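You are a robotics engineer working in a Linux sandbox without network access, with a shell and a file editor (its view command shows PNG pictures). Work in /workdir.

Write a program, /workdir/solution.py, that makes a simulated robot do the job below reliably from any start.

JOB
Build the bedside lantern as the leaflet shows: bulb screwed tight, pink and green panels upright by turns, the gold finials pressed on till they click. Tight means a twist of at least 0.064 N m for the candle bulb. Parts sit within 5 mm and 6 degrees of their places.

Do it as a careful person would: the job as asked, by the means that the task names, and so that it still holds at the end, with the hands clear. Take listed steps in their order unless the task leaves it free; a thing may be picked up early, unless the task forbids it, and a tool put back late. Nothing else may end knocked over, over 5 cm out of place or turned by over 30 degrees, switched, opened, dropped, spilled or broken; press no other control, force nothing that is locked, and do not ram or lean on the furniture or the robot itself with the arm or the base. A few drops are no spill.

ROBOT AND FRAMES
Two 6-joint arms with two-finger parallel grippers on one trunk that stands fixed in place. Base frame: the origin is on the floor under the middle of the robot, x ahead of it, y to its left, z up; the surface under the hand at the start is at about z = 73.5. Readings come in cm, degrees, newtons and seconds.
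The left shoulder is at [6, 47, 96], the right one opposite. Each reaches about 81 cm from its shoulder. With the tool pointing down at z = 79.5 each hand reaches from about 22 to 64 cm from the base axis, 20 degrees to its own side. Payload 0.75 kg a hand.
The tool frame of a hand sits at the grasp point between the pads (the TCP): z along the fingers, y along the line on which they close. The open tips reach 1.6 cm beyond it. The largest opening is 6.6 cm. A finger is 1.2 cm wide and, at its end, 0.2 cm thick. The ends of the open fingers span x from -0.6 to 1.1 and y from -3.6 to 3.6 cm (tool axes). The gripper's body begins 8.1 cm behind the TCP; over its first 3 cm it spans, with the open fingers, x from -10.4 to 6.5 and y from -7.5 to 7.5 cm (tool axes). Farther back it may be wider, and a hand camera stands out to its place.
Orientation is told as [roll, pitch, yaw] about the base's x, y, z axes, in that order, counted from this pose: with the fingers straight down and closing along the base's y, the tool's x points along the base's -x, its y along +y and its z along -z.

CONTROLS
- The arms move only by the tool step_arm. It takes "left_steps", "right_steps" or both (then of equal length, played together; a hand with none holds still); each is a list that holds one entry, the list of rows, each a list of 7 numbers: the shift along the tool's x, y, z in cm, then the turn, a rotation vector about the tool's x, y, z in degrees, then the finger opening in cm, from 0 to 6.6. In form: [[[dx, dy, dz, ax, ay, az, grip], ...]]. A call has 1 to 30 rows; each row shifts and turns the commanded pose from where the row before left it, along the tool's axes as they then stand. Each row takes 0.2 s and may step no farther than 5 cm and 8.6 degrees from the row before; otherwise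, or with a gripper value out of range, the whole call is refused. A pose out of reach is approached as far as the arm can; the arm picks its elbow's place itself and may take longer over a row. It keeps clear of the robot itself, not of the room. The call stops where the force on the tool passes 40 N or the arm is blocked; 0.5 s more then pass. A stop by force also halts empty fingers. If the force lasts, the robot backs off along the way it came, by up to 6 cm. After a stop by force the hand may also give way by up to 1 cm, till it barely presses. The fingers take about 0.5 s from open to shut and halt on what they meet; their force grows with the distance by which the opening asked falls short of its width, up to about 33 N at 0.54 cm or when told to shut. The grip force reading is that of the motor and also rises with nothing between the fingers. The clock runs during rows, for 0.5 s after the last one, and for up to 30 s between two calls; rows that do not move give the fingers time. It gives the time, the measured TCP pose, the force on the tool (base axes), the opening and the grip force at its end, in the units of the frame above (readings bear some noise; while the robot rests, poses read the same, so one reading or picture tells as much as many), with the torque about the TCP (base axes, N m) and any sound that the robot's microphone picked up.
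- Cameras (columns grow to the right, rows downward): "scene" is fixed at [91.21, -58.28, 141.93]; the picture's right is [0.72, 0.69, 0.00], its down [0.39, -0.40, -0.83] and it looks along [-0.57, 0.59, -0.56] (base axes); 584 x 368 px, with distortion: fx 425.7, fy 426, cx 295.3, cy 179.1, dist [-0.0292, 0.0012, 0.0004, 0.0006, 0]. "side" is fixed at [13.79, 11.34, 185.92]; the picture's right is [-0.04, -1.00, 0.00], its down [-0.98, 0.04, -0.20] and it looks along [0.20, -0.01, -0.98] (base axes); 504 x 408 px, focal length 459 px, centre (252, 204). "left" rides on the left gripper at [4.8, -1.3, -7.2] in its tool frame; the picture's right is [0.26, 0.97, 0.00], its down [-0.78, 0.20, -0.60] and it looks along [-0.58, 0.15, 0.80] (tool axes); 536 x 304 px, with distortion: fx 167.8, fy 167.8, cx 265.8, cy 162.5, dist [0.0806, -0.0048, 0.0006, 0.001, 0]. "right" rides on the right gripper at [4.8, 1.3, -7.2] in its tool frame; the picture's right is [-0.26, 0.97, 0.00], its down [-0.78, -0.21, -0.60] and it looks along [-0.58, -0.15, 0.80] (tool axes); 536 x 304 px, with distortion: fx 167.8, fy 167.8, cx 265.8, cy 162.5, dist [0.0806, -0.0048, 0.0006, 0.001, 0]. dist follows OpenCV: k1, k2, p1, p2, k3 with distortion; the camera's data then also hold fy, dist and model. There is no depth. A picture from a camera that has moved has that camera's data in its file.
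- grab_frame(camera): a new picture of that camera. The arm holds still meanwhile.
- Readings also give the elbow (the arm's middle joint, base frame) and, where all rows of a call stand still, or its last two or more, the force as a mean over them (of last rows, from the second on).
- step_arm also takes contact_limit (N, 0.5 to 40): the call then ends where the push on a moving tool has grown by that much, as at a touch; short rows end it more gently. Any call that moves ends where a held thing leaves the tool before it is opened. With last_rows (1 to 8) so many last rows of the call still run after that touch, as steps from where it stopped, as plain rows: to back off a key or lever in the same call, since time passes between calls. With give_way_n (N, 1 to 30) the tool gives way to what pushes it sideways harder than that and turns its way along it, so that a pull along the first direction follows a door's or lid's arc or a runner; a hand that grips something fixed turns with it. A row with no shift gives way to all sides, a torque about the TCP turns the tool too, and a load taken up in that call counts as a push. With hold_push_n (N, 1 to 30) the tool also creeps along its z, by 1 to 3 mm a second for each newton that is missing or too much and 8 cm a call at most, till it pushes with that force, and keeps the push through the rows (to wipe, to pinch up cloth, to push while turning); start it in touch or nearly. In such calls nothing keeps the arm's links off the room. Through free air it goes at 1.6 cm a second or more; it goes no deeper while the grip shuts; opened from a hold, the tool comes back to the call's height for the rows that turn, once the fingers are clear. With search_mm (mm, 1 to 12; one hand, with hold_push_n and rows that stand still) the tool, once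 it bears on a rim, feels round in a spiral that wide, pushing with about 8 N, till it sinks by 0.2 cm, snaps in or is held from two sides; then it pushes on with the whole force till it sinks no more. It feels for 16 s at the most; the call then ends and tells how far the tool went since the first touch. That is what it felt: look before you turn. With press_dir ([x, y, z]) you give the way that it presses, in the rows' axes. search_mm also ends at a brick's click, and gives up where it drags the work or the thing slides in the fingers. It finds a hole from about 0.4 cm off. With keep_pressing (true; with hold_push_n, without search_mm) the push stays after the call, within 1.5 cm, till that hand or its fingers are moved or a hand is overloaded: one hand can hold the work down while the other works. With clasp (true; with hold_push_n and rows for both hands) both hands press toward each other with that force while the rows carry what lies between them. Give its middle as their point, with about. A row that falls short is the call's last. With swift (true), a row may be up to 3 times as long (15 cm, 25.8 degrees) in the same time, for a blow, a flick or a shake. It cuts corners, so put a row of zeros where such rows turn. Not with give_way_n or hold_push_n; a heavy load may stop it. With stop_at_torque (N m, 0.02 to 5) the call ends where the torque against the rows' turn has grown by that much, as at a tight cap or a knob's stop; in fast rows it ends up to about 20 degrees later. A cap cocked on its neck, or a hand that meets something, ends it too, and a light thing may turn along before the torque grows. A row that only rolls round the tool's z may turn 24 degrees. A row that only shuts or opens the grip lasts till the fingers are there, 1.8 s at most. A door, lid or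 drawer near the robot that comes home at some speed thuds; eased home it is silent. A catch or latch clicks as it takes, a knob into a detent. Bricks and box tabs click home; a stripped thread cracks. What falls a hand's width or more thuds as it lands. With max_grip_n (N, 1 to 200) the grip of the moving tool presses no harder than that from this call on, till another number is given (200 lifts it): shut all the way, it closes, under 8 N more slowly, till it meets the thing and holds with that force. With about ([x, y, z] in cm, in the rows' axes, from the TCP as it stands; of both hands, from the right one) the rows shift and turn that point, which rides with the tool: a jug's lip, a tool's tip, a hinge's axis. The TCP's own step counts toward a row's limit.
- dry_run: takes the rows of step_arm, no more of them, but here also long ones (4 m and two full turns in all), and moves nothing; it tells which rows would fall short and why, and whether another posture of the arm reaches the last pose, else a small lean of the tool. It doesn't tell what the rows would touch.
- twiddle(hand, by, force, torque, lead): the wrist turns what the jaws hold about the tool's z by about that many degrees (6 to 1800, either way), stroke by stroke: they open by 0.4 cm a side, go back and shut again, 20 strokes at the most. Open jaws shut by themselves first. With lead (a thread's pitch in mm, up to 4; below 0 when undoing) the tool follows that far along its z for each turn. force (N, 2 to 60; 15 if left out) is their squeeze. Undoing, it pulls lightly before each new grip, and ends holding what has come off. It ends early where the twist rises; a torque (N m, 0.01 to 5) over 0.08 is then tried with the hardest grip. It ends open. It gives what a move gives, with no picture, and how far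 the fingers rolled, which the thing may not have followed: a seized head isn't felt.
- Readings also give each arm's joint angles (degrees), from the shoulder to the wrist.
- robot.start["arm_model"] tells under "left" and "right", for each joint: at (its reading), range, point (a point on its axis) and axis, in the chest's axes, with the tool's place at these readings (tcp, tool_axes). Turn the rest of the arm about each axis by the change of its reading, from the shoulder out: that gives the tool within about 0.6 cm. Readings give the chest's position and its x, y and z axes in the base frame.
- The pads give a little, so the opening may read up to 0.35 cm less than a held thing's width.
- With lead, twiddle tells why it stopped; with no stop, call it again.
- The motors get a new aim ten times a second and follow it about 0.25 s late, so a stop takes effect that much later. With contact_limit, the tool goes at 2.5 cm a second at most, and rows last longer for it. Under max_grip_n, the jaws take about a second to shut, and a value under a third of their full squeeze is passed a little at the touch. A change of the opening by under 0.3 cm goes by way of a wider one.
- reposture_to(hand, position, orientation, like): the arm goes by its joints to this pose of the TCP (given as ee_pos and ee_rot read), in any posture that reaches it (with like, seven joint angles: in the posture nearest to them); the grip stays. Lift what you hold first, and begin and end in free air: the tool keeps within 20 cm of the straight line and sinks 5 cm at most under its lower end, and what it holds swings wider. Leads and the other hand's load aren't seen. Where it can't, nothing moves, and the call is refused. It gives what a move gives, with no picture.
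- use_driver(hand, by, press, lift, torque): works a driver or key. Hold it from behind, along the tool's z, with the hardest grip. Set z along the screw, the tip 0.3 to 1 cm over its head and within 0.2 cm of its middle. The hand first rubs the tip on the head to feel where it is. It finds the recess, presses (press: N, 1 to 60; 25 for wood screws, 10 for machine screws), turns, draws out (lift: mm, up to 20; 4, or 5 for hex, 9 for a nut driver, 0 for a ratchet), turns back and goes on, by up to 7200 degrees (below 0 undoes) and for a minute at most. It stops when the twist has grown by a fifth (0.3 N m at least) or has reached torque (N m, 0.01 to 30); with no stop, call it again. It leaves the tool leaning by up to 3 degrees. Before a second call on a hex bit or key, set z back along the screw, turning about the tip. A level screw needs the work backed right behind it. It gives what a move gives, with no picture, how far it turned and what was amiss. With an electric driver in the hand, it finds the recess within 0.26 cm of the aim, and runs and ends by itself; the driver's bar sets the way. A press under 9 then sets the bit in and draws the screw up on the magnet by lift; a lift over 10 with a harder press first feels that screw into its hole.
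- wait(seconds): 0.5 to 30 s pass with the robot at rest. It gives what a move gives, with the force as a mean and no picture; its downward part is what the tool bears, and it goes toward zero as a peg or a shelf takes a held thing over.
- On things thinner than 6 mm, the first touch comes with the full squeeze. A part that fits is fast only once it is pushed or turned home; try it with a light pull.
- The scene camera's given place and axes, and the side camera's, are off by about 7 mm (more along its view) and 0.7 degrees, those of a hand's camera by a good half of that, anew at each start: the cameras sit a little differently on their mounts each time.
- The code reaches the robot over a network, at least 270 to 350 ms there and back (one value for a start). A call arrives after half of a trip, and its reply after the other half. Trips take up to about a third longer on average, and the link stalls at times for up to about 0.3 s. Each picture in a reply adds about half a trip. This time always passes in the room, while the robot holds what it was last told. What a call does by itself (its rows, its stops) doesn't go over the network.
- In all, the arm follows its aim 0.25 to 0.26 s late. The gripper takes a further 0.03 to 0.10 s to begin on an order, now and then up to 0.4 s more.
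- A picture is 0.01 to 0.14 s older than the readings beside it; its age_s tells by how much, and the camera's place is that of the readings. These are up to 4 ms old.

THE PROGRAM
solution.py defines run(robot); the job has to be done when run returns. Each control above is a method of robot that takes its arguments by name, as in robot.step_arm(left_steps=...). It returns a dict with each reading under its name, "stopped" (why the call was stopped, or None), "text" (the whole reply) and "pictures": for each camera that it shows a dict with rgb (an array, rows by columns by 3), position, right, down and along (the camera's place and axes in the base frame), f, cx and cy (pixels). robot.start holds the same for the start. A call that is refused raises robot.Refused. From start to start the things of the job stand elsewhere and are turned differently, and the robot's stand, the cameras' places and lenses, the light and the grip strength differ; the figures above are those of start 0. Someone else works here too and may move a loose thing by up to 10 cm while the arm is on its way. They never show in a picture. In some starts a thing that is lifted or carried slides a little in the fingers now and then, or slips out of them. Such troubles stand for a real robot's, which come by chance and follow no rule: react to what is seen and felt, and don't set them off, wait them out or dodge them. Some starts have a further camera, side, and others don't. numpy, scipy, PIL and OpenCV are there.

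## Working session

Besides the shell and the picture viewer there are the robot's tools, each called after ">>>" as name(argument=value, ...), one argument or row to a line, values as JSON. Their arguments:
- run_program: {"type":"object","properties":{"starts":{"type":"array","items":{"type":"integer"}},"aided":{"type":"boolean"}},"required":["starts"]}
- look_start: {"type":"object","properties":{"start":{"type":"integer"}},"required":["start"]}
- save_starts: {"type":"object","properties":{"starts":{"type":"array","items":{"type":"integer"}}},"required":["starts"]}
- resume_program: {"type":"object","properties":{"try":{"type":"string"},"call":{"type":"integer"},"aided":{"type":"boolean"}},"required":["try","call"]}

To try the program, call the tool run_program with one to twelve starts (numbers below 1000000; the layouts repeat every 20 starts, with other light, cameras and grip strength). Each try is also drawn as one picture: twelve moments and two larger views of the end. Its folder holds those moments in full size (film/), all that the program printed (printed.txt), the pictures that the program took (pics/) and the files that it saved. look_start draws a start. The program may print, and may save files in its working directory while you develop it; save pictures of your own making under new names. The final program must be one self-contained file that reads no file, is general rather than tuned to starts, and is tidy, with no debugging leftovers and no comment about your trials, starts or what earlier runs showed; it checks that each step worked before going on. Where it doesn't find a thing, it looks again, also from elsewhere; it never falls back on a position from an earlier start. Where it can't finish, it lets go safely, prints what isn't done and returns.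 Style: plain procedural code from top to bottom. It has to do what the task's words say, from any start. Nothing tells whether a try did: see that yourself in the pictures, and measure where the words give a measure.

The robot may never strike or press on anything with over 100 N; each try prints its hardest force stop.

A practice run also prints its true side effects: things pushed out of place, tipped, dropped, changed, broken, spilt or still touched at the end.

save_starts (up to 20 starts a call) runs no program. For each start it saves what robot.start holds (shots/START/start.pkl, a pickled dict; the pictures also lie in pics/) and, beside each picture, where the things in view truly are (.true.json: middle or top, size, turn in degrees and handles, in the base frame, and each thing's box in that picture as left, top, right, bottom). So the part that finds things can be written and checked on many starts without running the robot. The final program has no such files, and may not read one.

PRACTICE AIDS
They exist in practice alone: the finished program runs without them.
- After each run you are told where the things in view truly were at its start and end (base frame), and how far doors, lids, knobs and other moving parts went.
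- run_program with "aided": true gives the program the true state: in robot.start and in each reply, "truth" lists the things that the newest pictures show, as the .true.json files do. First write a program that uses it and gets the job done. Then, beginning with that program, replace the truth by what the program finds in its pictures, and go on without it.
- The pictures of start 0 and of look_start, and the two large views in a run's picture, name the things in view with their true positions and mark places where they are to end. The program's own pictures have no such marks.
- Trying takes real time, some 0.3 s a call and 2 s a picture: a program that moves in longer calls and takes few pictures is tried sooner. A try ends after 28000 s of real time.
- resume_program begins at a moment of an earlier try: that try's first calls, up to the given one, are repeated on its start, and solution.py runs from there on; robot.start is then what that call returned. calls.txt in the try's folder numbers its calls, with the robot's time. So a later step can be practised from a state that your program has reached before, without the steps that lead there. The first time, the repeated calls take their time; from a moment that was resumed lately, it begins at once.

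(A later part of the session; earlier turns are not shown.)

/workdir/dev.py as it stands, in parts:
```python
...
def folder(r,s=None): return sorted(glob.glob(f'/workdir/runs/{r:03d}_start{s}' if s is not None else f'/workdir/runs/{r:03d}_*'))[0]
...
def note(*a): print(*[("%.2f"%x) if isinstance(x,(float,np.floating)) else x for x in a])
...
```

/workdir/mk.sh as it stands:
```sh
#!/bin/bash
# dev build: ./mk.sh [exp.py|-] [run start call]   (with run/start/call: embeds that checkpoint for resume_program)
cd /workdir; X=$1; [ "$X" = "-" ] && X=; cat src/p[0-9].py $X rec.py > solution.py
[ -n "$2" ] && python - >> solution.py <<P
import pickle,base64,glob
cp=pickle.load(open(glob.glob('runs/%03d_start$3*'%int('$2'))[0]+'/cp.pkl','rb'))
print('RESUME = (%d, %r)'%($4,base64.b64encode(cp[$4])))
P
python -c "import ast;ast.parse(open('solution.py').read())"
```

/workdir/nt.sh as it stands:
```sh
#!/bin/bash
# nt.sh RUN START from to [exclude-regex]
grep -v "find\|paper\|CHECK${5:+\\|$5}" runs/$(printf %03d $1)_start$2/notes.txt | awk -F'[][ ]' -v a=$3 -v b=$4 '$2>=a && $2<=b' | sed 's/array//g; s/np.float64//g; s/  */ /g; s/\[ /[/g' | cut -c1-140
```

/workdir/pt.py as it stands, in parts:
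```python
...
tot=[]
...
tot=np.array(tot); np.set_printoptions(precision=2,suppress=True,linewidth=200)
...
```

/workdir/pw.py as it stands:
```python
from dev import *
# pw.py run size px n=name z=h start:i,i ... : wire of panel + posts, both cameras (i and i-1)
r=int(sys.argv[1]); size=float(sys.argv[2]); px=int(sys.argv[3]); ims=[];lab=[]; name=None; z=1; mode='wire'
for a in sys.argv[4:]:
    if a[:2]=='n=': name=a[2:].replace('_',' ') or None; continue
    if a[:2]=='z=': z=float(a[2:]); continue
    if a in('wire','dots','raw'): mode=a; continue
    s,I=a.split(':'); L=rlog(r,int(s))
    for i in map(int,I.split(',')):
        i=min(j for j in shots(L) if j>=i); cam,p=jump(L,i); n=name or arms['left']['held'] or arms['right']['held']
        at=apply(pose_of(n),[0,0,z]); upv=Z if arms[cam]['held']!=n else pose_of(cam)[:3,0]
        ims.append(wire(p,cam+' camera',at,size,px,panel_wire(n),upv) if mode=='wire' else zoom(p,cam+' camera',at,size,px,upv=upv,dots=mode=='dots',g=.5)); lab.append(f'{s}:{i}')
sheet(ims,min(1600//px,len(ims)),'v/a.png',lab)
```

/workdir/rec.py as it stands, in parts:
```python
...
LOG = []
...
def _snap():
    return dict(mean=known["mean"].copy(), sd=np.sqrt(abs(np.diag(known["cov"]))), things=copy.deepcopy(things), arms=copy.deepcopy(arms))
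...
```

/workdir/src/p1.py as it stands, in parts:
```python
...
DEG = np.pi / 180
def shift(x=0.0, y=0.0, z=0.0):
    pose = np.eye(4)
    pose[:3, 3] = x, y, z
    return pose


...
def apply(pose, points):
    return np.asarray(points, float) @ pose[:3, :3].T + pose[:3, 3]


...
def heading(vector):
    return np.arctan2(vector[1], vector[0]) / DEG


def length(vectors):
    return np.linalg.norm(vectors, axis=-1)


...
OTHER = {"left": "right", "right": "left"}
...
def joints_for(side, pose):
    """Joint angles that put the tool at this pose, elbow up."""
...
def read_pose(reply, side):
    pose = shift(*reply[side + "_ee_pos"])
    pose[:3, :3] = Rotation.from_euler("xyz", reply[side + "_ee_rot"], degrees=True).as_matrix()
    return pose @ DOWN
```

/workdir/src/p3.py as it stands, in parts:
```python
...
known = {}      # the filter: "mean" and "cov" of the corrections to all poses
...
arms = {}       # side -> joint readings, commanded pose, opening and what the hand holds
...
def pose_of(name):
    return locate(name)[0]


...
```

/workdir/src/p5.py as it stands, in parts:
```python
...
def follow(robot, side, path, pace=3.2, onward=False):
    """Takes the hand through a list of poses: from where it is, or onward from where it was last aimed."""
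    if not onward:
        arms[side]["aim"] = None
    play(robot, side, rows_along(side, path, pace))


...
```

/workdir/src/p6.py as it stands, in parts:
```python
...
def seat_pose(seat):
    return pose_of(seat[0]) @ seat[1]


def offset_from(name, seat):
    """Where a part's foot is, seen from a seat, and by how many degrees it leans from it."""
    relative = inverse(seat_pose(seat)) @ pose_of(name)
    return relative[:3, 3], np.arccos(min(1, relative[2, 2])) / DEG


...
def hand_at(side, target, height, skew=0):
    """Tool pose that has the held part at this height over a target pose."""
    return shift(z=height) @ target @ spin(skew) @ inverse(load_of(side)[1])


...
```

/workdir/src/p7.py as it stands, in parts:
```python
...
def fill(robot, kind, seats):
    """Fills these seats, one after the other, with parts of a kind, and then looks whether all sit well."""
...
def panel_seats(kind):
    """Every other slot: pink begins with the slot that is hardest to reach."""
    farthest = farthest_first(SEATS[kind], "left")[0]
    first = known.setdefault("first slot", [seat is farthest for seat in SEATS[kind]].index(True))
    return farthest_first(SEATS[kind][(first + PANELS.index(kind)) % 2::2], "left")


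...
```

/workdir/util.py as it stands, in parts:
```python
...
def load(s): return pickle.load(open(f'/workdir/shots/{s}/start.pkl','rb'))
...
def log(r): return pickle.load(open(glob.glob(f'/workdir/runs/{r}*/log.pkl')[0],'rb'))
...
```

```bash
cd /workdir && for s in 51 46; do echo == $s; grep "plan.*green\|placed green\|gone\|sits.*green\|find green\|find pink\|paper\|placed crown" runs/014_start$s/notes.txt | awk -F'[][ ]' '$2>300' | sed 's/array//g; s/np.float64//g; s/  */ /g; s/\[ /[/g' | cut -c1-250 | head -40; done
```

```text
== 51
[437 766s] plan 1.13 left green 2 10.00
[469 823s] placed green 2 [-0.01 -0.05 0.34] 0.97
[469 823s] plan 1.07 left green 1 10.00
[499 873s] placed green 1 [-0.01 0.11 0.13] 0.14
[499 873s] plan 0.94 left green 3 0.00
[529 922s] placed green 3 [-0. 0.07 -0.09] 0.43
[538 940s] gone green 2 119.78 0.33
[538 940s] paper green 2 0.00 0.00
[538 940s] find green 2 0.00 [21.6 26.8 74.4] 1.00
[538 940s] paper green 2 0.00 0.00
[538 940s] find green 2 0.00 [21.6 30. 74.4] 1.00
[538 940s] paper green 2 0.00 0.00
[538 940s] find green 2 0.00 [21.74 21.56 74.4 ] 1.00
[538 940s] paper green 2 0.00 0.00
[538 940s] find green 2 0.00 [21.71 18.48 74.4 ] 1.00
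[538 940s] paper green 2 0.00 0.00
[538 940s] find green 2 0.00 [21.11 33.2 74.4 ] 1.00
[538 940s] paper green 2 0.00 0.00
[538 940s] find green 2 0.00 [21.5 -1.24 74.4 ] 1.00
[538 940s] paper green 2 12.14 60.17
[538 940s] find green 2 0.87 [28.33 -6.92 76.44] 1.00
[538 940s] paper green 2 12.14 60.17
[538 940s] sits [('green 2', ([-0. , 0.01, 0.02]), (2.81742914498776)), ('green 1', ([-0.01, 0.08, 0.04]), (0.12003543149197653)), ('green 3', ([-0.04, -0.07, -0.08]), (0.19447890760121433))]
[567 985s] placed crown [0. -0.01 -0.07] 0.01
[576 1002s] gone pink 1 40.23 0.29
[576 1002s] paper pink 1 61.63 0.00
[576 1002s] find pink 1 0.41 [35.95 -7.39 74.4 ] 1.00
[576 1002s] paper pink 1 66.79 0.26
[576 1002s] find pink 1 0.12 [54.74 -13.01 73.5 ] 1.00
[576 1002s] paper pink 1 47.56 2.60
[576 1002s] find pink 1 0.09 [51.63 -13.04 74.4 ] 1.00
[576 1002s] paper pink 1 75.95 0.04
[576 1002s] find pink 1 0.17 [54.75 6.24 73.5 ] 1.00
[576 1002s] paper pink 1 59.68 0.00
[576 1002s] find pink 1 0.10 [57.83 -14.27 73.5 ] 1.00
[576 1002s] paper pink 1 12.64 0.00
[576 1002s] find pink 1 0.12 [32.38 -6.87 74.4 ] 1.00
[576 1002s] paper pink 1 76.85 0.00
[576 1002s] find pink 1 0.32 [35.29 -6.82 76.42] 1.00
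[576 1002s] paper pink 1 61.63 0.00
== 46
[479 839s] plan 1.57 left green 1 20.00
[510 891s] placed green 1 [0.03 0.07 0.07] 0.78
[510 891s] plan 1.20 left green 2 20.00
[546 956s] placed green 2 [0.03 -0. 0.41] 1.11
[546 956s] plan 0.95 left green 3 0.00
[582 1021s] placed green 3 [-0.01 0.06 0.01] 0.13
[591 1037s] gone green 2 115.08 0.32
[591 1037s] paper green 2 24.16 12.80
[591 1037s] find green 2 0.00 [36.84 -5.62 74.4 ] 1.00
[591 1037s] paper green 2 40.19 10.29
[591 1037s] find green 2 0.00 [60.65 9.13 73.5 ] 1.00
[591 1037s] paper green 2 0.00 2.48
[591 1037s] find green 2 0.00 [57.53 28.51 74.4 ] 1.00
[591 1037s] paper green 2 21.04 0.00
[591 1037s] find green 2 0.00 [31.98 -1.62 74.4 ] 1.00
[591 1037s] paper green 2 9.18 8.09
[591 1037s] find green 2 0.00 [39.31 -7.9 74.4 ] 1.00
[591 1037s] paper green 2 0.00 2.14
[591 1037s] find green 2 0.00 [57.6 31.6 74.4] 1.00
[591 1037s] paper green 2 2.96 28.47
[591 1037s] find green 2 0.86 [35.93 -5.45 76.45] 1.00
[591 1037s] paper green 2 2.96 28.47
[591 1037s] sits [('green 1', ([0.01, 0.1 , 0.02]), (0.07711904034400335)), ('green 2', ([0.01, -0. , 0.03]), (2.8059326055654203)), ('green 3', ([0.02, 0.03, 0.01]), (0.06370055990321387))]
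[623 1090s] placed crown [0.04 0.02 0.01] 0.28
```

```bash
cd /workdir && n=$(grep -m1 "TROUBLE the pink 3" runs/014_start58/notes.txt | awk -F'[][ ]' '{print $2}'); ./nt.sh 14 58 $((n-12)) $((n+42)) | cut -c1-120; echo; n=$(grep -m1 "TROUBLE the finial" runs/014_start40/notes.txt | awk -F'[][ ]' '{print $2}'); grep "plan\|TROUBLE\|placed\|gone\|rests\|opening" runs/014_start40/notes.txt | awk -F'[][ ]' -v a=$((n-12)) '$2>=a' | sed 's/  */ /g'| cut -c1-90 | head -50
```

```text
[328 569s] square [-0.06 0.13 1.63] [8.6 -14.1 0.3]
[329 571s] lower 1.00 [-0.03 0.17 0.9 ] [-1.9 0.7 3. ]
[330 573s] lower 0.40 [-0.08 0.07 0.42] [-0.3 -0.8 3.3]
[331 574s] lower -0.20 [-0.11 -0.04 0.04] [3.5 -6.7 10.5]
[334 576s] inspect pink 3 25/0.67 pink 3 7/0.29 base 57/0.94 base 79/0.89
[337 579s] inspect pink 3 37/0.57 pink 3 0/0.00 base 57/0.95 base 81/0.93
[337 579s] placed pink 3 [0.01 -0.01 0.02] 1.40
[337 579s] plan 1.80 right pink 3 0.00
[340 589s] inspect pink 3 15/0.10
[340 589s] again pink 3 0.06 0.16 [-0.07 0.03 -0.04 1.53 0.74 -0.75]
[340 589s] TROUBLE the pink 3 isn't where it was
[348 601s] missing []
[348 601s] plan 1.44 right pink 3 0.00
[350 607s] inspect pink 3 15/0.00
[350 607s] again pink 3 0.00 0.19 [-0.13 0.07 -0.06 1.59 1. -0.64]
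[350 607s] TROUBLE the pink 3 isn't where it was
[358 619s] missing []
[358 619s] plan 1.44 right pink 3 0.00
[360 625s] inspect pink 3 14/0.33
[360 625s] again pink 3 0.26 0.01 [-0. 0. -0. -0.08 -0.12 0.03]
[360 625s] at pink 3 [-0.02 -0.36 -9.18]
[362 627s] inspect pink 3 24/0.77
[362 627s] at pink 3 [-0.06 -0.32 -2.94]
[364 630s] inspect pink 3 45/0.69
[364 630s] at pink 3 [0.02 -0.2 -0.01]
[365 632s] opening 0.37
[367 633s] inspect pink 3 37/0.53
[367 633s] again pink 3 0.50 0.59 [0.21 -0. 0. -0.05 -1.3 -0.08]
[367 633s] held [0.06 0.01 0.02 -0.21 0.07 -0.2 ]
[372 643s] inspect pink 3 53/0.44 pink 3 50/0.79 base 55/0.98 base 43/1.00
[372 643s] again pink 3 0.62 0.62 [-0.09 -0. 0.11 0.02 0.7 -0.03]
[375 647s] inspect pink 3 39/0.52 pink 3 50/0.81 base 55/0.99 base 61/0.99
[375 647s] again pink 3 0.67 0.69 [-0.08 0.01 -0.25 0.03 0.88 0.04]
[378 651s] inspect pink 3 19/0.59 pink 3 46/0.77 base 54/0.99 base 57/0.97
[378 651s] again pink 3 0.67 0.67 [-0.04 -0. 0.03 -0.01 0.54 0.04]
[378 651s] hover [-0.07 0. 2.27] 0.28 [-0.08 0.02 0.05 -0.1 0.88 -0.11]
[379 656s] skewed [-0.06 -0.14 1.56] [4.8 5.6 -0.7]
[380 660s] square [-0.07 0. 1.63] [-7.4 -9.1 -1. ]
[381 661s] lower 1.00 [-0.08 -0.09 0.96] [0. -0.4 3.7]
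[382 663s] lower 0.40 [-0.08 -0.11 0.34] [2.1 3.7 2.5]

[665 1154s] placed finial 4 [0.07 0.04 0.1 ] 0.50
[665 1154s] plan 10.37 right finial 5 48.00
[669 1167s] rests finial 5 0.73 [-0.15 -0.99 0. ]
[669 1167s] TROUBLE the finial 5 doesn't lie as it seemed
[733 1278s] plan 3.32 right finial 5 48.00
[738 1308s] rests finial 5 0.80 [-0.14 -0.99 0. ]
[741 1312s] opening 1.72
[758 1340s] placed finial 5 [-0.07 -0.04 0.06] 0.20
[758 1340s] TROUBLE no finial could be put in its place
[823 1460s] TROUBLE no finial could be put in its place
[887 1582s] gone pink 2 82.19 0.42
[887 1582s] TROUBLE no finial could be put in its place
[895 1619s] gone pink 3 41.75 0.35
```

```bash
cd /workdir && cat dev.py pw.py | head -70; cat > x1.py <<'E'

def peek(robot, side, tag):
    for cam in (OTHER[side], side):
        reply = robot.grab_frame(camera=cam)
        LOG[-1]["snaps"] = {cam: dict(_snap(), before=known["mean"].copy(), match={})}
        tr = reply.get("truth") or []
    name = arms[side]["held"]
    P, B = pose_of(name), pose_of("base")
    mid = apply(P, 6.8 * Z)
    near = [t for t in tr if "panel" in t["name"] and length(np.array(t["centre"]) - mid) < 3]
    base = [t for t in tr if "base" in t["name"]]
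    note("peek", tag, "est mid-base", mid - B[:3, 3], "yaw", heading(P[:3, 0]), heading(B[:3, 0]), "axis", P[:2, 2] / DEG,
         "| true", [(np.array(t["centre"]) - base[0]["centre"] + [0, 0, 2.7], t["yaw"], t["tilt"], t["foot_top_z"]) for t in near if base], [b["yaw"] for b in base])
def square_up(robot, side, seat):
    def path(*steps):
        return [hand_at(side, seat_pose(seat) @ shift(along), 1.58, share * arms[side]["skew"]) for share, along in steps]
    peek(robot, side, "hover")
    follow(robot, side, path((1, 0), (0.3, 0)), 0.7)
    note("skewed", offset_from(arms[side]["held"], seat)[0], arms[side]["force"], (arms[side]["angles"] - arms[side]["aim"]) / DEG)
    peek(robot, side, "skewed")
    follow(robot, side, path((0.1, 0.25), (0, -0.25), (0, 0)), 0.25, True)
    note("square", offset_from(arms[side]["held"], seat)[0], arms[side]["force"], (arms[side]["angles"] - arms[side]["aim"]) / DEG)
    peek(robot, side, "square")
_lower = lower
def lower(robot, side, seat):
    ok = _lower(robot, side, seat)
    note("joints", (arms[side]["angles"] - arms[side]["aim"]) / DEG, arms[side]["way"])
    peek(robot, side, "lower")
    return ok
NUDGES = NUDGES[:5]
def experiment(robot):
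    fill(robot, "green", panel_seats("green")[:1])
E
grep CHECK runs/014_start42/notes.txt | tr '\n' ' '; ./mk.sh x1.py 14 42 464; sed -n 460,468p runs/014_start42/calls.txt
```

```text
import sys,time
from util import load,truth,log,pic,sheet,save,up,gam,ortho,virt
import pickle,glob
for f in sorted(glob.glob('/workdir/src/p[0-9].py')): exec(compile(open(f).read(),f,'exec'))
np.set_printoptions(precision=2,suppress=True,linewidth=190)
KIND={'lantern base':'base','lantern post':'post','plum blossom panel':'pink','bamboo panel':'green','gold finial':'finial','lantern crown':'crown'}
def overlay(picture,camera,k=2,box=None,g=.65,names=None):
    names=names or bodies(); e=outlines(picture,pose_of(camera),names)
    eye,world,outward,rows=place_edges(e,names,camera)
    im=gam(up(picture['rgb'],k),g).copy()
    if len(world):
        off,found=seek_edges(picture,eye,world,outward,e,np.full(len(world),2.5))
        for u,o,f in zip(project(picture,eye,world)[0],off,found):
            col=(0,255,0) if f and abs(o)<.6 else (255,255,0) if f and o>0 else (0,200,255) if f else (255,0,255)
            cv2.circle(im,(int((u[0]+.5)*k*8-4),int((u[1]+.5)*k*8-4)),6,col,-1,cv2.LINE_AA,3)
    return im if box is None else im[box[1]*k:box[3]*k,box[0]*k:box[2]*k]
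def from_truth(s,sp=.05):
    n={}
    for t in truth(s):
        k=KIND[t['name']]; n[k]=n.get(k,0)+1; name=k if k in('base','crown') else f'{k} {n[k]}'
        yaw=t['yaw']+(0 if k in('base','crown') else 0)
        P=shift(*t['centre'][:2],t['foot_top_z'][0])@spin(yaw)
        declare(name,[sp,sp,0,0,0,.7 if k not in('post','finial') else 0],k,None,P)
        if k=='post': declare(f'cup {n[k]}',[sp,sp,0,0,0,0],'cup',None,P)
        if k in('pink','green'): declare(f'stand {k} {n[k]}',[sp,sp,0,0,0,.7],'stand',None,P)
def at_picture(side,picture):
    T=camera_pose(picture)@inverse(things[side+' camera']['pose']); set_angles(side,joints_for(side,T))
def st(n): return known['mean'][things[n]['slot']]
def sd(n): return np.sqrt(np.diag(known['cov']))[things[n]['slot']]
def restore(f='t1.pkl'):
    P,th,cov=pickle.load(open(f,'rb')); set_up(log('003')[0][2]); things.update(th); known['cov']=cov; return P
def goto(P,i):
    m,a,side,p,rep=P[i]; take_readings(rep); known['mean']=m.copy(); arms[side]['angles']=a; return side,p
def zoom(p,camera,at,size=6,px=500,names=None,upv=Z,dots=True,g=.6):
    eye=pose_of(camera); at=np.array(at,float); a=at-eye[:3,3]; D=length(a); a=a/D; r=unit(np.cross(a,upv)); dn=np.cross(a,r)
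    U,V=np.meshgrid(*[(np.arange(px)-px/2+.5)/px*size]*2)
    im=gam(sample(p['rgb'],project(p,eye,at+U[...,None]*r+V[...,None]*dn)[0]),g).copy()
    if dots:
        names=names or bodies(); e=outlines(p,eye,names); _,W,O,_=place_edges(e,names,camera); W=W-eye[:3,3]; W=W/(W@a)[:,None]*D
        for w in W:
            u=np.array([w@r,w@dn])/size*px+px/2-.5
            if abs(u).max()<3000: cv2.circle(im,(int(u[0]*8),int(u[1]*8)),10,(0,255,0),-1,cv2.LINE_AA,3)
    return im
def unstrip(o):
    if 'pictures' in o:
        for p in o['pictures'].values():
            if p['rgb'].ndim<3: p['rgb']=cv2.imdecode(p['rgb'],cv2.IMREAD_COLOR)
    return o
def folder(r,s=None): return sorted(glob.glob(f'/workdir/runs/{r:03d}_start{s}' if s is not None else f'/workdir/runs/{r:03d}_*'))[0]
def rlog(r,s=None):
    L=pickle.load(open(folder(r,s)+'/log.pkl','rb')); unstrip(L[0]['out']); return L
def rpic(L,i): c,p=list(unstrip(L[i]['out'])['pictures'].items())[0]; return prepare(p,c)
def jump(L,i):
    cam,S=list(L[i]['snaps'].items())[0]
    things.clear(); things.update(S['things']); arms.update(S['arms']); known['mean']=S['mean'].copy(); known['cov']=np.diag(S['sd']**2)
    return cam,rpic(L,i)
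def shots(L): return [i for i,l in enumerate(L) if l['name']=='grab_frame']
def scat(x,y,c=None,title='',size=(300,260)):
    im=np.full((size[1],size[0],3),255,np.uint8); x=np.array(x,float);y=np.array(y,float); c=np.zeros(len(x),int) if c is None else np.unique(c,return_inverse=True)[1]
    cols=[(0,0,255),(255,0,0),(0,160,0),(200,150,0),(180,0,180),(0,180,180),(0,0,0),(120,120,120)]
    x0,x1,y0,y1=x.min(),x.max()+1e-9,y.min(),y.max()+1e-9; f=lambda a,b:(int(10+(a-x0)/(x1-x0)*(size[0]-20)),int(size[1]-18-(b-y0)/(y1-y0)*(size[1]-40)))
    cv2.line(im,f(x0,0),f(x1,0),(200,200,200))
    for a,b,k in zip(x,y,c): cv2.circle(im,f(a,b),1,cols[k%8],-1)
    cv2.putText(im,'%s y %.2f..%.2f'%(title,y0,y1),(2,13),0,.45,(0,0,0)); cv2.putText(im,'x %.2f..%.2f'%(x0,x1),(2,size[1]-3),0,.45,(0,0,0)); im[:,-1]=0; im[-1]=0
    return im
def note(*a): print(*[("%.2f"%x) if isinstance(x,(float,np.floating)) else x for x in a])
def checkpoint(): pass
def wire(p,camera,at,size,px,segs,upv,g=.5):
    im=zoom(p,camera,at,size,px,None,upv,False,g); eye=pose_of(camera); a=np.array(at)-eye[:3,3]; D=length(a); a=a/D; r=unit(np.cross(a,upv)); dn=np.cross(a,r)
    for col,W in segs:
[59 116s] CHECKPOINT [91 175s] CHECKPOINT [146 318s] CHECKPOINT [175 361s] CHECKPOINT [203 400s] CHECKPOINT [231 441s] CHECKPOINT [259 479s] CHECKPOINT [287 518s] CHECKPOINT [324 571s] CHECKPOINT [355 627s] CHECKPOINT [387 681s] CHECKPOINT [425 750s] CHECKPOINT [464 814s] CHECKPOINT [548 989s] CHECKPOINT [563 1018s] CHECKPOINT [647 1189s] CHECKPOINT [662 1218s] CHECKPOINT [771 1438s] CHECKPOINT [786 1476s] CHECKPOINT [817 1525s] CHECKPOINT [853 1589s] CHECKPOINT 460 809.3 s grab_frame
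461 811.7 s step_arm
462 812.0 s grab_frame
463 814.4 s step_arm
464 814.8 s grab_frame
465 820.1 s step_arm
466 820.5 s grab_frame
467 822.9 s step_arm
468 823.3 s grab_frame
```

>>> resume_program(
  try="014_start42",
  call=464,
  aided=true,
)

```text
start 42: the program ran to its end; ended at 925 s after 87 calls; force stops 0; side effects: la panel1 is still touched; picture: runs/015_start42/film.png
truly, at the start (base frame, cm): lantern base middle [37.5, 5.0, 77.1], turned -90.0 degrees; lantern post middle [45.5, 20.0, 82.4], turned -90.0 degrees; plum blossom panel middle [45.0, 32.2, 81.2], turned -90.0 degrees; lantern post middle [42.5, 25.0, 82.4], turned -90.0 degrees; bamboo panel middle [37.0, 32.2, 81.2], turned -90.0 degrees; lantern post middle [38.7, 20.0, 82.4], turned -90.0 degrees; plum blossom panel middle [29.0, 32.2, 81.2], turned -90.0 degrees; lantern post middle [35.7, 25.0, 82.4], turned -90.0 degrees; bamboo panel middle [45.0, 40.7, 81.2], turned -90.0 degrees; lantern post middle [31.9, 20.0, 82.4], turned -90.0 degrees; plum blossom panel middle [37.0, 40.7, 81.2], turned -90.0 degrees; lantern post middle [28.9, 25.0, 82.4], turned -90.0 degrees; bamboo panel middle [29.0, 40.7, 81.2], turned -90.0 degrees; lantern crown middle [36.5, -17.5, 76.4], turned -90.0 degrees; gold finial middle [31.2, -29.5, 75.6], turned -52.0 degrees; gold finial middle [35.0, -30.5, 75.6], turned -90.0 degrees
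truly, at the end (base frame, cm): lantern base middle [37.3, 5.3, 77.1], turned -91.0 degrees; lantern post middle [30.3, 1.4, 84.4], turned -125.0 degrees; plum blossom panel middle [30.4, 5.3, 83.2], turned -91.0 degrees; lantern post middle [37.4, 13.3, 84.4], turned -120.0 degrees; bamboo panel middle [44.8, 5.1, 84.7], turned -91.0 degrees; lantern post middle [30.4, 9.3, 84.4], turned -102.0 degrees; plum blossom panel middle [40.6, -0.8, 83.2], turned -151.0 degrees; lantern post middle [37.2, -2.7, 84.4], turned -108.0 degrees; bamboo panel middle [45.0, 40.7, 81.2], turned -90.0 degrees; lantern post middle [44.2, 1.2, 84.4], turned -106.0 degrees; plum blossom panel middle [40.9, 11.2, 83.2], turned -30.0 degrees; lantern post middle [44.2, 9.2, 84.4], turned -102.0 degrees; bamboo panel middle [29.0, 40.7, 81.2], turned -90.0 degrees; lantern crown middle [36.5, -17.5, 76.4], turned -90.0 degrees; gold finial middle [31.2, -29.5, 75.6], turned -52.0 degrees; gold finial middle [35.0, -30.5, 75.6], turned -90.0 degrees
de, seat)
    ~~~~~~^^^^^^^^^^^^^^^^^^^
  File "solution.py", line 1337, in insert
    raise Trouble(f"the {name} doesn't go into its place")
<run_path>.Trouble: the green 1 doesn't go into its place
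```

```bash
cd /workdir; grep "peek\|skewed\|square\|lower\|joints" runs/015_start42/notes.txt | sed 's/array//g; s/np.float64//g; s/  */ /g; s/\[ /[/g' | cut -c1-210 | head -34; tail -12 dev.py; cat pw.py
```

```text
[486 838s] peek hover est mid-base [6.79 -0.14 11.3 ] yaw 109.79 29.41 axis [-0. 0.03] | true [(([6.8, -0.2, 11.3]), -70.0, 0, [78.9, 92.6])] [-91.0]
[487 844s] skewed [-0.17 -0.12 1.66] [-5.9 6.3 -0.1] [-0.08 0.13 -0.38 0.27 0.03 -0.37]
[489 844s] peek skewed est mid-base [7.04 -0.21 10.46] yaw 95.18 29.41 axis [-0.07 0.33] | true [(([7. , -0.1, 10.4]), -85.0, 0, [78.0, 91.6])] [-91.0]
[490 849s] square [-0. -0.06 1.74] [6. -6.1 -1.2] [-0.01 0.21 -0.7 -0.05 0.57 -0.16]
[492 849s] peek square est mid-base [6.98 -0.08 10.54] yaw 89.19 29.41 axis [-0.01 -0.09] | true [(([7. , -0.1, 10.5]), -91.0, 1, [78.1, 91.7])] [-91.0]
[493 852s] lower 1.00 [-0.03 -0.26 1.54] [9.1 -8.4 3.8]
[493 852s] joints [-0.14 -0.13 -0.77 -0.05 0.55 -0.1 ] [-1. -1. 1. 1. -1. -1.]
[495 852s] peek lower est mid-base [7.16 -0.08 10.34] yaw 89.38 29.41 axis [-0.3 0.21] | true [(([7.2, -0.1, 10.3]), -91.0, 1, [77.9, 91.6])] [-91.0]
[500 856s] peek hover est mid-base [6.98 -0.09 11.13] yaw 109.32 29.39 axis [0.38 -0.39] | true [(([7. , -0.2, 11.1]), -71.0, 0, [78.7, 92.3])] [-91.0]
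[501 862s] skewed [-0.16 -0.32 1.78] [1.4 -0.2 2.1] [-0.16 0.23 -0.77 0.14 0.19 -0.05]
[503 862s] peek skewed est mid-base [7.22 -0.19 10.58] yaw 95.53 29.39 axis [-0.22 0.35] | true [(([7.2, -0.2, 10.5]), -85.0, 1, [78.0, 91.7])] [-91.0]
[504 867s] square [-0.12 -0.14 1.84] [2.7 -3.2 -2.1] [-0.01 0.36 -1.17 0. 0.75 -0.19]
[506 867s] peek square est mid-base [7.06 -0.19 10.64] yaw 89.13 29.39 axis [-0.08 0.05] | true [(([7.1, -0.1, 10.6]), -91.0, 0, [78.2, 91.8])] [-91.0]
[507 870s] lower 1.00 [-0.13 -0.1 1.34] [11. -10.5 1.7]
[507 870s] joints [-0.04 0.02 -0.64 0.09 0.39 0.3 ] [-1. -1. 1. 1. -1. 1.]
[509 870s] peek lower est mid-base [7.02 -0.18 10.14] yaw 89.69 29.39 axis [-0.05 0.24] | true [(([7. , -0.1, 10. ]), -91.0, 0, [77.6, 91.2])] [-91.0]
[514 874s] peek hover est mid-base [7.23 -0.07 11.22] yaw 109.30 29.39 axis [0.39 -0.4 ] | true [(([7.2, -0.2, 11.2]), -71.0, 0, [78.8, 92.4])] [-91.0]
[515 880s] skewed [-0.17 -0.18 1.69] [-3.7 3.5 -0.8] [0.1 0.33 -0.81 -0.17 0.32 -0.05]
[517 880s] peek skewed est mid-base [7.29 -0.24 10.49] yaw 95.21 29.39 axis [-0.29 0.01] | true [(([7.3, -0.2, 10.4]), -85.0, 1, [78.0, 91.6])] [-91.0]
[518 885s] square [-0.13 -0.2 1.63] [11.9 -13.1 -0.3] [0.01 0.22 -0.47 -0.08 0.01 -0.12]
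[520 885s] peek square est mid-base [7.31 -0.19 10.43] yaw 89.26 29.39 axis [-0.27 0.12] | true [(([7.3, -0.2, 10.4]), -91.0, 1, [77.9, 91.6])] [-91.0]
[521 888s] lower 1.00 [-0.15 -0.26 1.61] [9.6 -10.1 2.7]
[521 888s] joints [-0.02 -0.47 -0.24 -0.08 0.03 -0.06] [-1. -1. 1. 1. -1. -1.]
[523 888s] peek lower est mid-base [7.34 -0.18 10.4 ] yaw 89.35 29.39 axis [-0.56 0.42] | true [(([7.4, -0.1, 10.3]), -91.0, 1, [77.9, 91.6])] [-91.0]
[528 892s] peek hover est mid-base [6.82 0.07 11.08] yaw 109.26 29.34 axis [0.15 -0.22] | true [(([6.8, 0. , 11. ]), -71.0, 0, [78.6, 92.3])] [-91.0]
[529 898s] skewed [0.03 -0.3 1.74] [-9.2 9.3 -1.4] [-0.24 0.28 -0.79 0.02 0.41 -0.05]
[531 898s] peek skewed est mid-base [7. -0.04 10.54] yaw 95.50 29.34 axis [-0.08 0.09] | true [(([7. , -0.1, 10.5]), -85.0, 1, [78.0, 91.7])] [-91.0]
[532 903s] square [-0.04 -0.34 1.67] [5.2 -5.4 -2.4] [-0.14 0.35 -0.79 -0.12 0.2 0.14]
[534 903s] peek square est mid-base [7.02 -0.11 10.47] yaw 89.57 29.34 axis [-0.24 0.08] | true [(([7. , -0.1, 10.4]), -91.0, 1, [78.0, 91.6])] [-91.0]
[535 906s] lower 1.00 [-0.04 -0.24 1.3 ] [7.1 -7.5 -0.7]
[535 906s] joints [-0.16 0.09 -0.72 0.02 0.41 -0.04] [1. -1. 1. 1. -1. -1.]
[537 906s] peek lower est mid-base [6.93 -0.1 10.1 ] yaw 89.40 29.34 axis [-0.15 0.18] | true [(([6.9, -0.1, 10.1]), -91.0, 1, [77.6, 91.3])] [-91.0]
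[542 910s] peek hover est mid-base [7.02 -0.13 11.21] yaw 109.43 29.37 axis [0.46 -0.8 ] | true [(([7. , -0.3, 11.2]), -71.0, 0, [78.8, 92.4])] [-91.0]
[543 916s] skewed [-0. -0.49 1.74] [-1. 2.1 0.5] [-0.31 0.38 -0.98 -0.03 0.31 -0.12]
    cv2.putText(im,'%s y %.2f..%.2f'%(title,y0,y1),(2,13),0,.45,(0,0,0)); cv2.putText(im,'x %.2f..%.2f'%(x0,x1),(2,size[1]-3),0,.45,(0,0,0)); im[:,-1]=0; im[-1]=0
    return im
def note(*a): print(*[("%.2f"%x) if isinstance(x,(float,np.floating)) else x for x in a])
def checkpoint(): pass
def wire(p,camera,at,size,px,segs,upv,g=.5):
    im=zoom(p,camera,at,size,px,None,upv,False,g); eye=pose_of(camera); a=np.array(at)-eye[:3,3]; D=length(a); a=a/D; r=unit(np.cross(a,upv)); dn=np.cross(a,r)
    for col,W in segs:
        W=np.array(W)-eye[:3,3]; W=W/(W@a)[:,None]*D; u=np.c_[W@r,W@dn]/size*px+px/2-.5
        cv2.polylines(im,[(u*8).astype(np.int32)],False,col,1,cv2.LINE_AA,3)
    return im
def panel_wire(n):
    T=pose_of(n); return [((0,255,0),apply(T,[[-2.93,y,13.5],[-2.93,y,0],[2.93,y,0],[2.93,y,13.5],[-2.93,y,13.5]])) for y in(-.21,.21)]
from dev import *
# pw.py run size px n=name z=h start:i,i ... : wire of panel + posts, both cameras (i and i-1)
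r=int(sys.argv[1]); size=float(sys.argv[2]); px=int(sys.argv[3]); ims=[];lab=[]; name=None; z=1; mode='wire'
for a in sys.argv[4:]:
    if a[:2]=='n=': name=a[2:].replace('_',' ') or None; continue
    if a[:2]=='z=': z=float(a[2:]); continue
    if a in('wire','dots','raw'): mode=a; continue
    s,I=a.split(':'); L=rlog(r,int(s))
    for i in map(int,I.split(',')):
        i=min(j for j in shots(L) if j>=i); cam,p=jump(L,i); n=name or arms['left']['held'] or arms['right']['held']
        at=apply(pose_of(n),[0,0,z]); upv=Z if arms[cam]['held']!=n else pose_of(cam)[:3,0]
        ims.append(wire(p,cam+' camera',at,size,px,panel_wire(n),upv) if mode=='wire' else zoom(p,cam+' camera',at,size,px,upv=upv,dots=mode=='dots',g=.5)); lab.append(f'{s}:{i}')
sheet(ims,min(1600//px,len(ims)),'v/a.png',lab)
```

```bash
cd /workdir && cat > jr.py <<'E'
from dev import *
r,s,a,b=map(int,sys.argv[1:5]); L=pickle.load(open(folder(r,s)+'/log.pkl','rb'))
prev=None
for i in range(a,b):
    l=L[i]
    if l['name']!='step_arm': continue
    side=[k for k in l['kw'] if k.endswith('_steps')][0][:-6]; A=l['arms'][side]
    if A['aim'] is None: continue
    q=joints_for(side,read_pose(l['out'],side)); qc=joints_for(side,A['command'])
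    print(i,side[0],len(l['kw'][side+'_steps'][0]),'q',(q/DEG).round(1),'dq',((q-A['angles'])/DEG).round(1),'res',((q-A['aim'])/DEG).round(1),A['way'].astype(int))
E
python jr.py 15 42 474 545 | sed 's/  */ /g; s/\[ /[/g'
```

```text
474 r 12 q [58.7 -28.2 130.1 -0.5 42.5 2.8] dq [50.9 -8.4 31.3 0.9 -60.9 -0.3] res [-0.2 0.2 -0.4 0.9 0.6 -0.6] [1 -1 1 1 -1 1]
475 l 11 q [20.8 -3.6 86.8 6.8 94.8 -69.5] dq [-0.2 -7.1 -29.6 -1.5 36. 6.2] res [-0.2 -0.1 0.6 0.3 -0.6 -0.4] [-1 1 -1 1 1 1]
476 l 10 q [46.3 33.5 31.3 1.6 107.4 -23.2] dq [25.5 37. -55.5 -5.2 12.6 46.3] res [-0.1 -0.3 0.3 0.1 0.1 0. ] [1 1 -1 -1 1 1]
479 l 9 q [46.8 42.1 45. 1.4 85.8 -25.1] dq [0.5 8.9 13. -0.1 -21.3 -1.9] res [0.2 0.5 -1.5 0.2 0.8 0. ] [1 -1 1 1 -1 -1]
482 l 6 q [46.8 41.5 53. 1.4 78.4 -25.3] dq [0. -0.4 7.4 -0.1 -7.1 -0.2] res [0.2 -0.1 0.3 -0. -0.4 0.4] [-1 -1 1 -1 -1 -1]
487 l 13 q [45.8 43. 51.8 3.9 79.3 -41.3] dq [-1. 1.8 -1.6 2.5 1.1 -16. ] res [-0.1 0.1 -0.4 0.3 0. -0.4] [-1 1 -1 1 1 -1]
490 l 15 q [45.6 43.8 50.2 4.4 81.2 -47.4] dq [-0.2 0.8 -1.6 0.5 1.9 -6.1] res [-0. 0.2 -0.7 -0.1 0.6 -0.2] [-1 -1 1 1 -1 -1]
493 l 4 q [45.5 43.6 51. 4.4 80.2 -47.4] dq [-0.1 -0.2 0.8 0. -1. -0.1] res [-0.1 -0.1 -0.8 -0.1 0.6 -0.1] [-1 -1 1 1 -1 -1]
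496 l 14 q [46.5 42.1 52.1 1.6 78.9 -26.2] dq [1.1 -1.5 1.1 -2.8 -1.4 21.3] res [-0. 0.7 -1. 0.1 0.4 -0.3] [1 1 1 1 -1 -1]
501 l 13 q [45.6 42.9 52. 4. 78.9 -41.3] dq [-0.9 0.8 -0.4 2.4 0.1 -15.1] res [-0.2 0.2 -0.8 0.1 0.2 -0.1] [-1 1 -1 1 1 -1]
504 l 14 q [45.5 43.7 50.4 4.7 80.8 -47.7] dq [-0.1 0.8 -1.7 0.7 2. -6.4] res [-0. 0.4 -1.2 0. 0.7 -0.2] [-1 -1 1 1 -1 -1]
507 l 4 q [45.4 43.5 51.7 4.8 79.5 -47.4] dq [-0. -0.2 1.4 0.1 -1.3 0.4] res [-0. 0. -0.6 0.1 0.4 0.3] [-1 -1 1 1 -1 1]
510 l 13 q [46.3 42.1 51.9 1.9 78.7 -26.7] dq [0.8 -1.4 0.2 -2.9 -0.8 20.7] res [-0.1 0.5 -1.1 0.2 0.5 -0.4] [1 1 1 1 -1 -1]
515 l 13 q [45.6 43. 51.9 4. 78.7 -41.7] dq [-0.6 1. -0.4 2.2 0.2 -15.1] res [0.1 0.3 -0.8 -0.2 0.3 -0. ] [-1 1 -1 1 1 -1]
518 l 14 q [45.2 43.7 50.8 5. 79.9 -48.1] dq [-0.4 0.6 -1. 0.9 1.2 -6.4] res [0. 0.2 -0.5 -0.1 0. -0.1] [-1 -1 1 1 -1 -1]
521 l 4 q [45.2 43.1 51.9 5. 78.9 -48.1] dq [-0. -0.5 1.1 0. -1. -0.1] res [-0. -0.5 -0.2 -0.1 0. -0.1] [-1 -1 1 1 -1 -1]
524 l 14 q [46.5 40.5 54.9 1.9 77. -26.6] dq [1.3 -2.6 2.9 -3.1 -2. 21.5] res [-0.1 0.2 -0.5 0.1 0.3 -0.4] [1 1 1 1 -1 -1]
529 l 13 q [45.5 42. 53.8 4.4 77.8 -41.7] dq [-0.9 1.5 -1.7 2.4 1.3 -15. ] res [-0.2 0.3 -0.8 0. 0.4 -0.1] [-1 1 -1 1 1 -1]
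532 l 14 q [45.3 42.8 52.4 5.1 79.1 -47.8] dq [-0.2 0.8 -1.3 0.7 1.2 -6.1] res [-0.1 0.3 -0.8 -0.1 0.2 0.1] [-1 -1 1 1 -1 -1]
535 l 4 q [45.3 42.7 53.3 5.3 78.3 -48.1] dq [-0. -0.1 0.9 0.2 -0.8 -0.3] res [-0.2 0.1 -0.7 0. 0.4 -0. ] [1 -1 1 1 -1 -1]
538 l 14 q [46.4 41.1 53.6 2.2 77.2 -26.6] dq [1.1 -1.5 0.3 -3.1 -1.1 21.5] res [-0.2 0.2 -0.6 0.2 0.2 -0.2] [1 1 1 1 -1 -1]
543 l 13 q [45.3 42.2 53.4 5. 77.1 -42.2] dq [-1.1 1. -0.5 2.9 -0. -15.6] res [-0.3 0.4 -1. -0. 0.3 -0.1] [-1 1 -1 1 1 -1]
```

```bash
cd /workdir && cat > lw.py <<'E'
import re,sys,glob,numpy as np
from collections import defaultdict
np.set_printoptions(precision=2,suppress=True,linewidth=200)
def nums(s): return [float(x) for x in re.findall(r'-?\d+\.?\d*(?:e-?\d+)?',s)]
D=defaultdict(list)
for d in sorted(glob.glob('runs/%03d_start*'%int(sys.argv[1]))):
    for l in open(d+'/notes.txt'):
        b=l.split('] ',1)[-1].strip()
        if b.startswith('plan'): kind=b.split()[3].replace('green','pink')
        elif b.startswith('hover'): cur=[]; D[kind].append((d[-2:]+l[:5],cur))
        elif b.startswith('lower'): cur.append(nums(b)[:4])
for k,v in D.items():
    v=[(a,np.array(c)) for a,c in v if c]; ok=[c for a,c in v if c[-1,3]<0.8 and (len(c)==3 or k in('finial','bulb'))]
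    print(k,len(v),'ok',len(ok))
    for j in range(3):
        z=[c[j,3] for c in ok if len(c)>j]
        if z: print('   step',j,'aim',[c[j,0] for c in ok if len(c)>j][0],'n',len(z),np.percentile(z,[0,10,50,90,97,100]))
    if k!='pink':
        for a,c in v:
            if not any(c is o for o in ok): print('   fail',a,c[:,1:].tolist())
E
python lw.py 14
```

```text
bulb 12 ok 12
   step 0 aim 0.8 n 12 [0.65 0.72 0.84 0.89 0.96 0.99]
   step 1 aim 0.2 n 12 [0.05 0.12 0.21 0.39 0.42 0.43]
   step 2 aim -0.2 n 12 [-0.14 -0.14 -0.08  0.07  0.14  0.18]
post 79 ok 72
   step 0 aim 1.6 n 72 [1.25 1.54 1.63 1.74 1.82 1.87]
   step 1 aim 1.0 n 72 [0.73 0.93 1.03 1.12 1.13 1.24]
   step 2 aim -0.2 n 72 [-0.13 -0.08 -0.01  0.06  0.11  0.14]
   fail 46[163  [[0.01, -0.11, 1.93]]
   fail 46[170  [[0.13, -0.12, 2.01]]
   fail 46[177  [[0.1, -0.2, 2.09]]
   fail 46[181  [[0.13, -0.15, 2.03]]
   fail 46[185  [[0.09, -0.1, 2.02]]
   fail 46[189  [[-0.06, -0.13, 2.34]]
   fail 46[249  [[0.35, -0.17, 2.04]]
pink 155 ok 87
   step 0 aim 1.0 n 87 [0.54 0.84 1.   1.17 1.22 1.25]
   step 1 aim 0.4 n 87 [0.15 0.29 0.39 0.52 0.57 0.66]
   step 2 aim -0.2 n 87 [-0.11 -0.05  0.02  0.2   0.26  0.32]
crown 11 ok 11
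   step 0 aim 1.9 n 11 [1.5  1.56 1.87 2.05 2.09 2.11]
   step 1 aim 1.3 n 11 [1.01 1.03 1.21 1.29 1.37 1.4 ]
   step 2 aim -0.2 n 11 [-0.04 -0.02  0.03  0.07  0.08  0.09]
finial 63 ok 58
   step 0 aim 0.8 n 58 [0.58 0.67 0.82 0.96 1.01 1.04]
   step 1 aim 0.2 n 58 [0.08 0.13 0.24 0.34 0.42 0.59]
   step 2 aim -0.2 n 43 [0.02 0.07 0.15 0.22 0.25 0.28]
   fail 45[797  [[0.09, 0.12, 1.12]]
   fail 45[913  [[0.3, 0.0, 1.22]]
   fail 46[698  [[-0.05, 0.17, 1.21]]
   fail 50[711  [[0.14, -0.11, 1.18]]
   fail 52[617  [[-0.1, 0.09, 1.14]]
```

```bash
cd /workdir && ./nt.sh 14 46 146 200 " at " | cut -c1-130; ./nt.sh 14 51 452 470 " at \|inspect\|again" | cut -c1-130;  ./nt.sh 14 46 530 547 " at \|inspect\|again" | cut -c1-130
```

```text
[146 302s] inspect post 1 28/0.96
[148 304s] inspect post 1 52/0.98
[150 307s] inspect post 1 60/0.92
[151 309s] opening 1.33
[153 311s] inspect post 1 61/0.75
[153 311s] again post 1 0.67 0.62 [0.03 0. -0.04 0.03 -0.24 -0. ]
[153 311s] held [-0.01 0.01 0.01 0.24 -0.36 -0.12]
[157 318s] inspect post 1 32/0.99 post 1 67/0.67 base 67/0.99 base 1/1.00
[157 318s] again post 1 0.72 0.72 [0.05 -0. -0.08 0.01 -0.28 0.01]
[160 322s] inspect post 1 10/0.93 post 1 62/0.68 base 66/0.99 base 41/1.00
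[160 322s] again post 1 0.67 0.68 [-0.03 -0. 0.03 0. 0.34 0.02]
[163 326s] inspect post 1 7/0.95 post 1 60/0.67 base 65/1.00 base 44/0.98
[163 326s] again post 1 0.65 0.68 [-0.03 -0. 0.02 0.01 0.25 0.02]
[163 326s] hover [-0.14 -0.17 2.87] 0.11 [-0.01 0.01 -0. 0.3 -0.33 -0.09]
[164 329s] lower 1.60 [0.01 -0.11 1.93] [8.6 -14.1 0.1]
[167 331s] inspect post 1 9/0.94 post 1 58/0.70 base 64/0.99 base 44/0.98
[167 331s] again post 1 0.68 0.67 [-0.02 0. 0.01 0.01 0.24 0.01]
[167 331s] hover [-0.32 0.15 1.93] 0.73 [-0.01 0.01 0.01 0.31 -0.04 -0.08]
[170 334s] inspect post 1 7/0.94 post 1 62/0.71 base 64/0.99 base 42/1.00
[170 334s] again post 1 0.68 0.69 [-0.03 -0. 0.04 0. 0.12 0.02]
[170 334s] hover [0.09 -0.29 3.53] 0.71 [-0.02 0.01 0.02 0.31 -0.06 -0.06]
[171 338s] lower 1.60 [0.13 -0.12 2.01] [-6.6 11.7 4.7]
[174 340s] inspect post 1 6/0.90 post 1 59/0.68 base 65/0.98 base 44/1.00
[174 340s] again post 1 0.66 0.67 [-0.03 0. 0.05 0.01 0.3 0.02]
[174 340s] hover [-0.17 -0.01 2.1 ] 0.47 [-0.04 0.01 0.03 0.32 0.07 -0.04]
[177 343s] inspect post 1 6/0.84 post 1 57/0.69 base 64/0.99 base 45/0.98
[177 343s] again post 1 0.66 0.65 [0.01 -0. -0.02 0.01 -0.03 0.02]
[177 343s] hover [-0.1 -0.04 2.27] 0.28 [-0.04 0.01 0.02 0.32 0.08 -0.02]
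[178 346s] lower 1.60 [0.1 -0.2 2.09] [8.3 -14.5 0.1]
[181 348s] inspect post 1 7/0.98 post 1 57/0.70 base 64/0.98 base 44/0.97
[181 348s] again post 1 0.69 0.69 [-0.01 0. 0.01 0.01 0.02 0.02]
[181 348s] hover [0.03 -0.02 2.73] 0.17 [-0.03 0.01 0.01 0.33 0.12 -0. ]
[182 352s] lower 1.60 [0.13 -0.15 2.03] [0.3 0.8 4.7]
[185 354s] inspect post 1 5/0.84 post 1 58/0.67 base 65/0.99 base 45/0.98
[185 354s] again post 1 0.65 0.64 [-0.04 0. 0.04 0.01 0.23 0.03]
[185 354s] hover [-0.01 0.07 2.63] 0.49 [-0.05 0.01 0.03 0.34 0.71 0.02]
[186 357s] lower 1.60 [0.09 -0.1 2.02] [6.6 -12.4 0.6]
[189 359s] inspect post 1 10/0.95 post 1 58/0.69 base 65/0.98 base 46/1.00
[189 359s] again post 1 0.69 0.69 [-0.01 0. 0.01 0.01 0.04 0.03]
[189 359s] hover [-0.18 -0.06 2.79] 0.34 [-0.05 0.01 0.04 0.34 0.87 0.05]
[190 362s] lower 1.60 [-0.06 -0.13 2.34] [0.7 -1.8 -1.8]
[193 364s] inspect post 1 7/0.95 post 1 59/0.70 base 64/0.98 base 45/0.98
[193 364s] again post 1 0.67 0.69 [-0.01 -0. 0.02 0. 0.04 0.03]
[193 364s] hover [0.07 -0.04 2.74] 0.26 [-0.05 0.01 0.04 0.35 0.76 0.08]
[194 367s] lower 1.60 [0.08 0.02 1.72] [0.4 -0.6 3.7]
[195 369s] lower 1.00 [0.12 -0.05 1.07] [0.5 -1.2 3. ]
[196 371s] lower -0.20 [0.08 -0.04 0.01] [1.5 -2.5 2.6]
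[199 372s] inspect post 1 3/0.70 post 1 57/0.81 base 64/0.97 base 47/1.00
[458 804s] hover [-0.03 0.08 2.44] 0.11 [0.06 -0.02 -0.05 0.06 -0.03 -0.18]
[459 809s] skewed [-0.01 -0.02 1.63] [-2.8 11.2 -1.4]
[460 813s] square [0.08 -0.15 1.57] [5.9 -17.6 0.7]
[461 814s] lower 1.00 [0.17 -0.26 0.93] [-0.2 3.9 2. ]
[462 816s] lower 0.40 [0.1 -0.15 0.52] [1.2 -0.7 2.4]
[463 818s] lower -0.20 [0.01 -0.04 0.02] [2.1 -6.4 9.1]
[469 823s] placed green 2 [-0.01 -0.05 0.34] 0.97
[469 823s] plan 1.07 left green 1 10.00
[530 927s] skewed [-0.08 -0.23 1.57] [-4.4 10.2 -0.7]
[531 931s] square [0.05 -0.15 1.59] [7.1 -14.6 -0.3]
[532 933s] lower 1.00 [-0.14 0.01 1.41] [-2.1 3.1 2.9]
[535 936s] hover [0.16 -0.02 2.51] 0.65 [0.1 -0.02 -0.12 0.02 0.28 -0. ]
[536 942s] skewed [-0.03 -0.09 1.68] [-2.5 4.4 1.1]
[537 946s] square [-0.04 -0.11 1.74] [6.9 -14.7 -0.9]
[538 947s] lower 1.00 [0.04 -0.18 1.05] [0.4 -1.5 3.2]
[539 949s] lower 0.40 [0.1 -0.18 0.45] [1.4 -0.9 0.7]
[540 951s] lower -0.20 [0.05 -0.14 0.08] [0.4 -2. 4.7]
[546 956s] placed green 2 [0.03 -0. 0.41] 1.11
[546 956s] plan 0.95 left green 3 0.00
```

```bash
cd /workdir && cat >> pt.py <<'E'
def reg(a,b,n): k=np.polyfit(a,b,1); print(n,'slope %.2f'%k[0],'sd %.3f -> %.3f'%(b.std(),(b-np.polyval(k,a)).std()))
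f=tot[tot[:,0]<2]
for j,n in((0,'x'),(1,'y'),(2,'z')):
    reg(f[:,2+j],f[:,5+j],n+' hover->skewed'); reg(f[:,5+j],f[:,8+j],n+' skewed->square')
    if j<2: reg(f[:,8+j],f[:,11+j],n+' square->lower')
for lo,hi in((0,.08),(.08,.16),(.16,.24),(.24,1)):
    m=(abs(f[:,9])>=lo)&(abs(f[:,9])<hi); print('|y| square',lo,hi,m.sum(),'ok %.2f'%f[m,1].mean(),'ok or in mouth %.2f'%(f[m,13]<1.43).mean())
E
python pt.py 14 | tail -12
```

```text
x hover->skewed slope -0.20 sd 0.114 -> 0.113
x skewed->square slope 0.57 sd 0.095 -> 0.069
x square->lower slope 0.86 sd 0.121 -> 0.090
y hover->skewed slope 0.11 sd 0.155 -> 0.155
y skewed->square slope 0.60 sd 0.138 -> 0.101
y square->lower slope 0.84 sd 0.177 -> 0.135
z hover->skewed slope -0.01 sd 0.124 -> 0.124
z skewed->square slope 0.54 sd 0.101 -> 0.076
|y| square 0 0.08 44 ok 0.82 ok or in mouth 0.93
|y| square 0.08 0.16 40 ok 0.72 ok or in mouth 0.80
|y| square 0.16 0.24 15 ok 0.67 ok or in mouth 0.73
|y| square 0.24 1 12 ok 0.00 ok or in mouth 0.17
```

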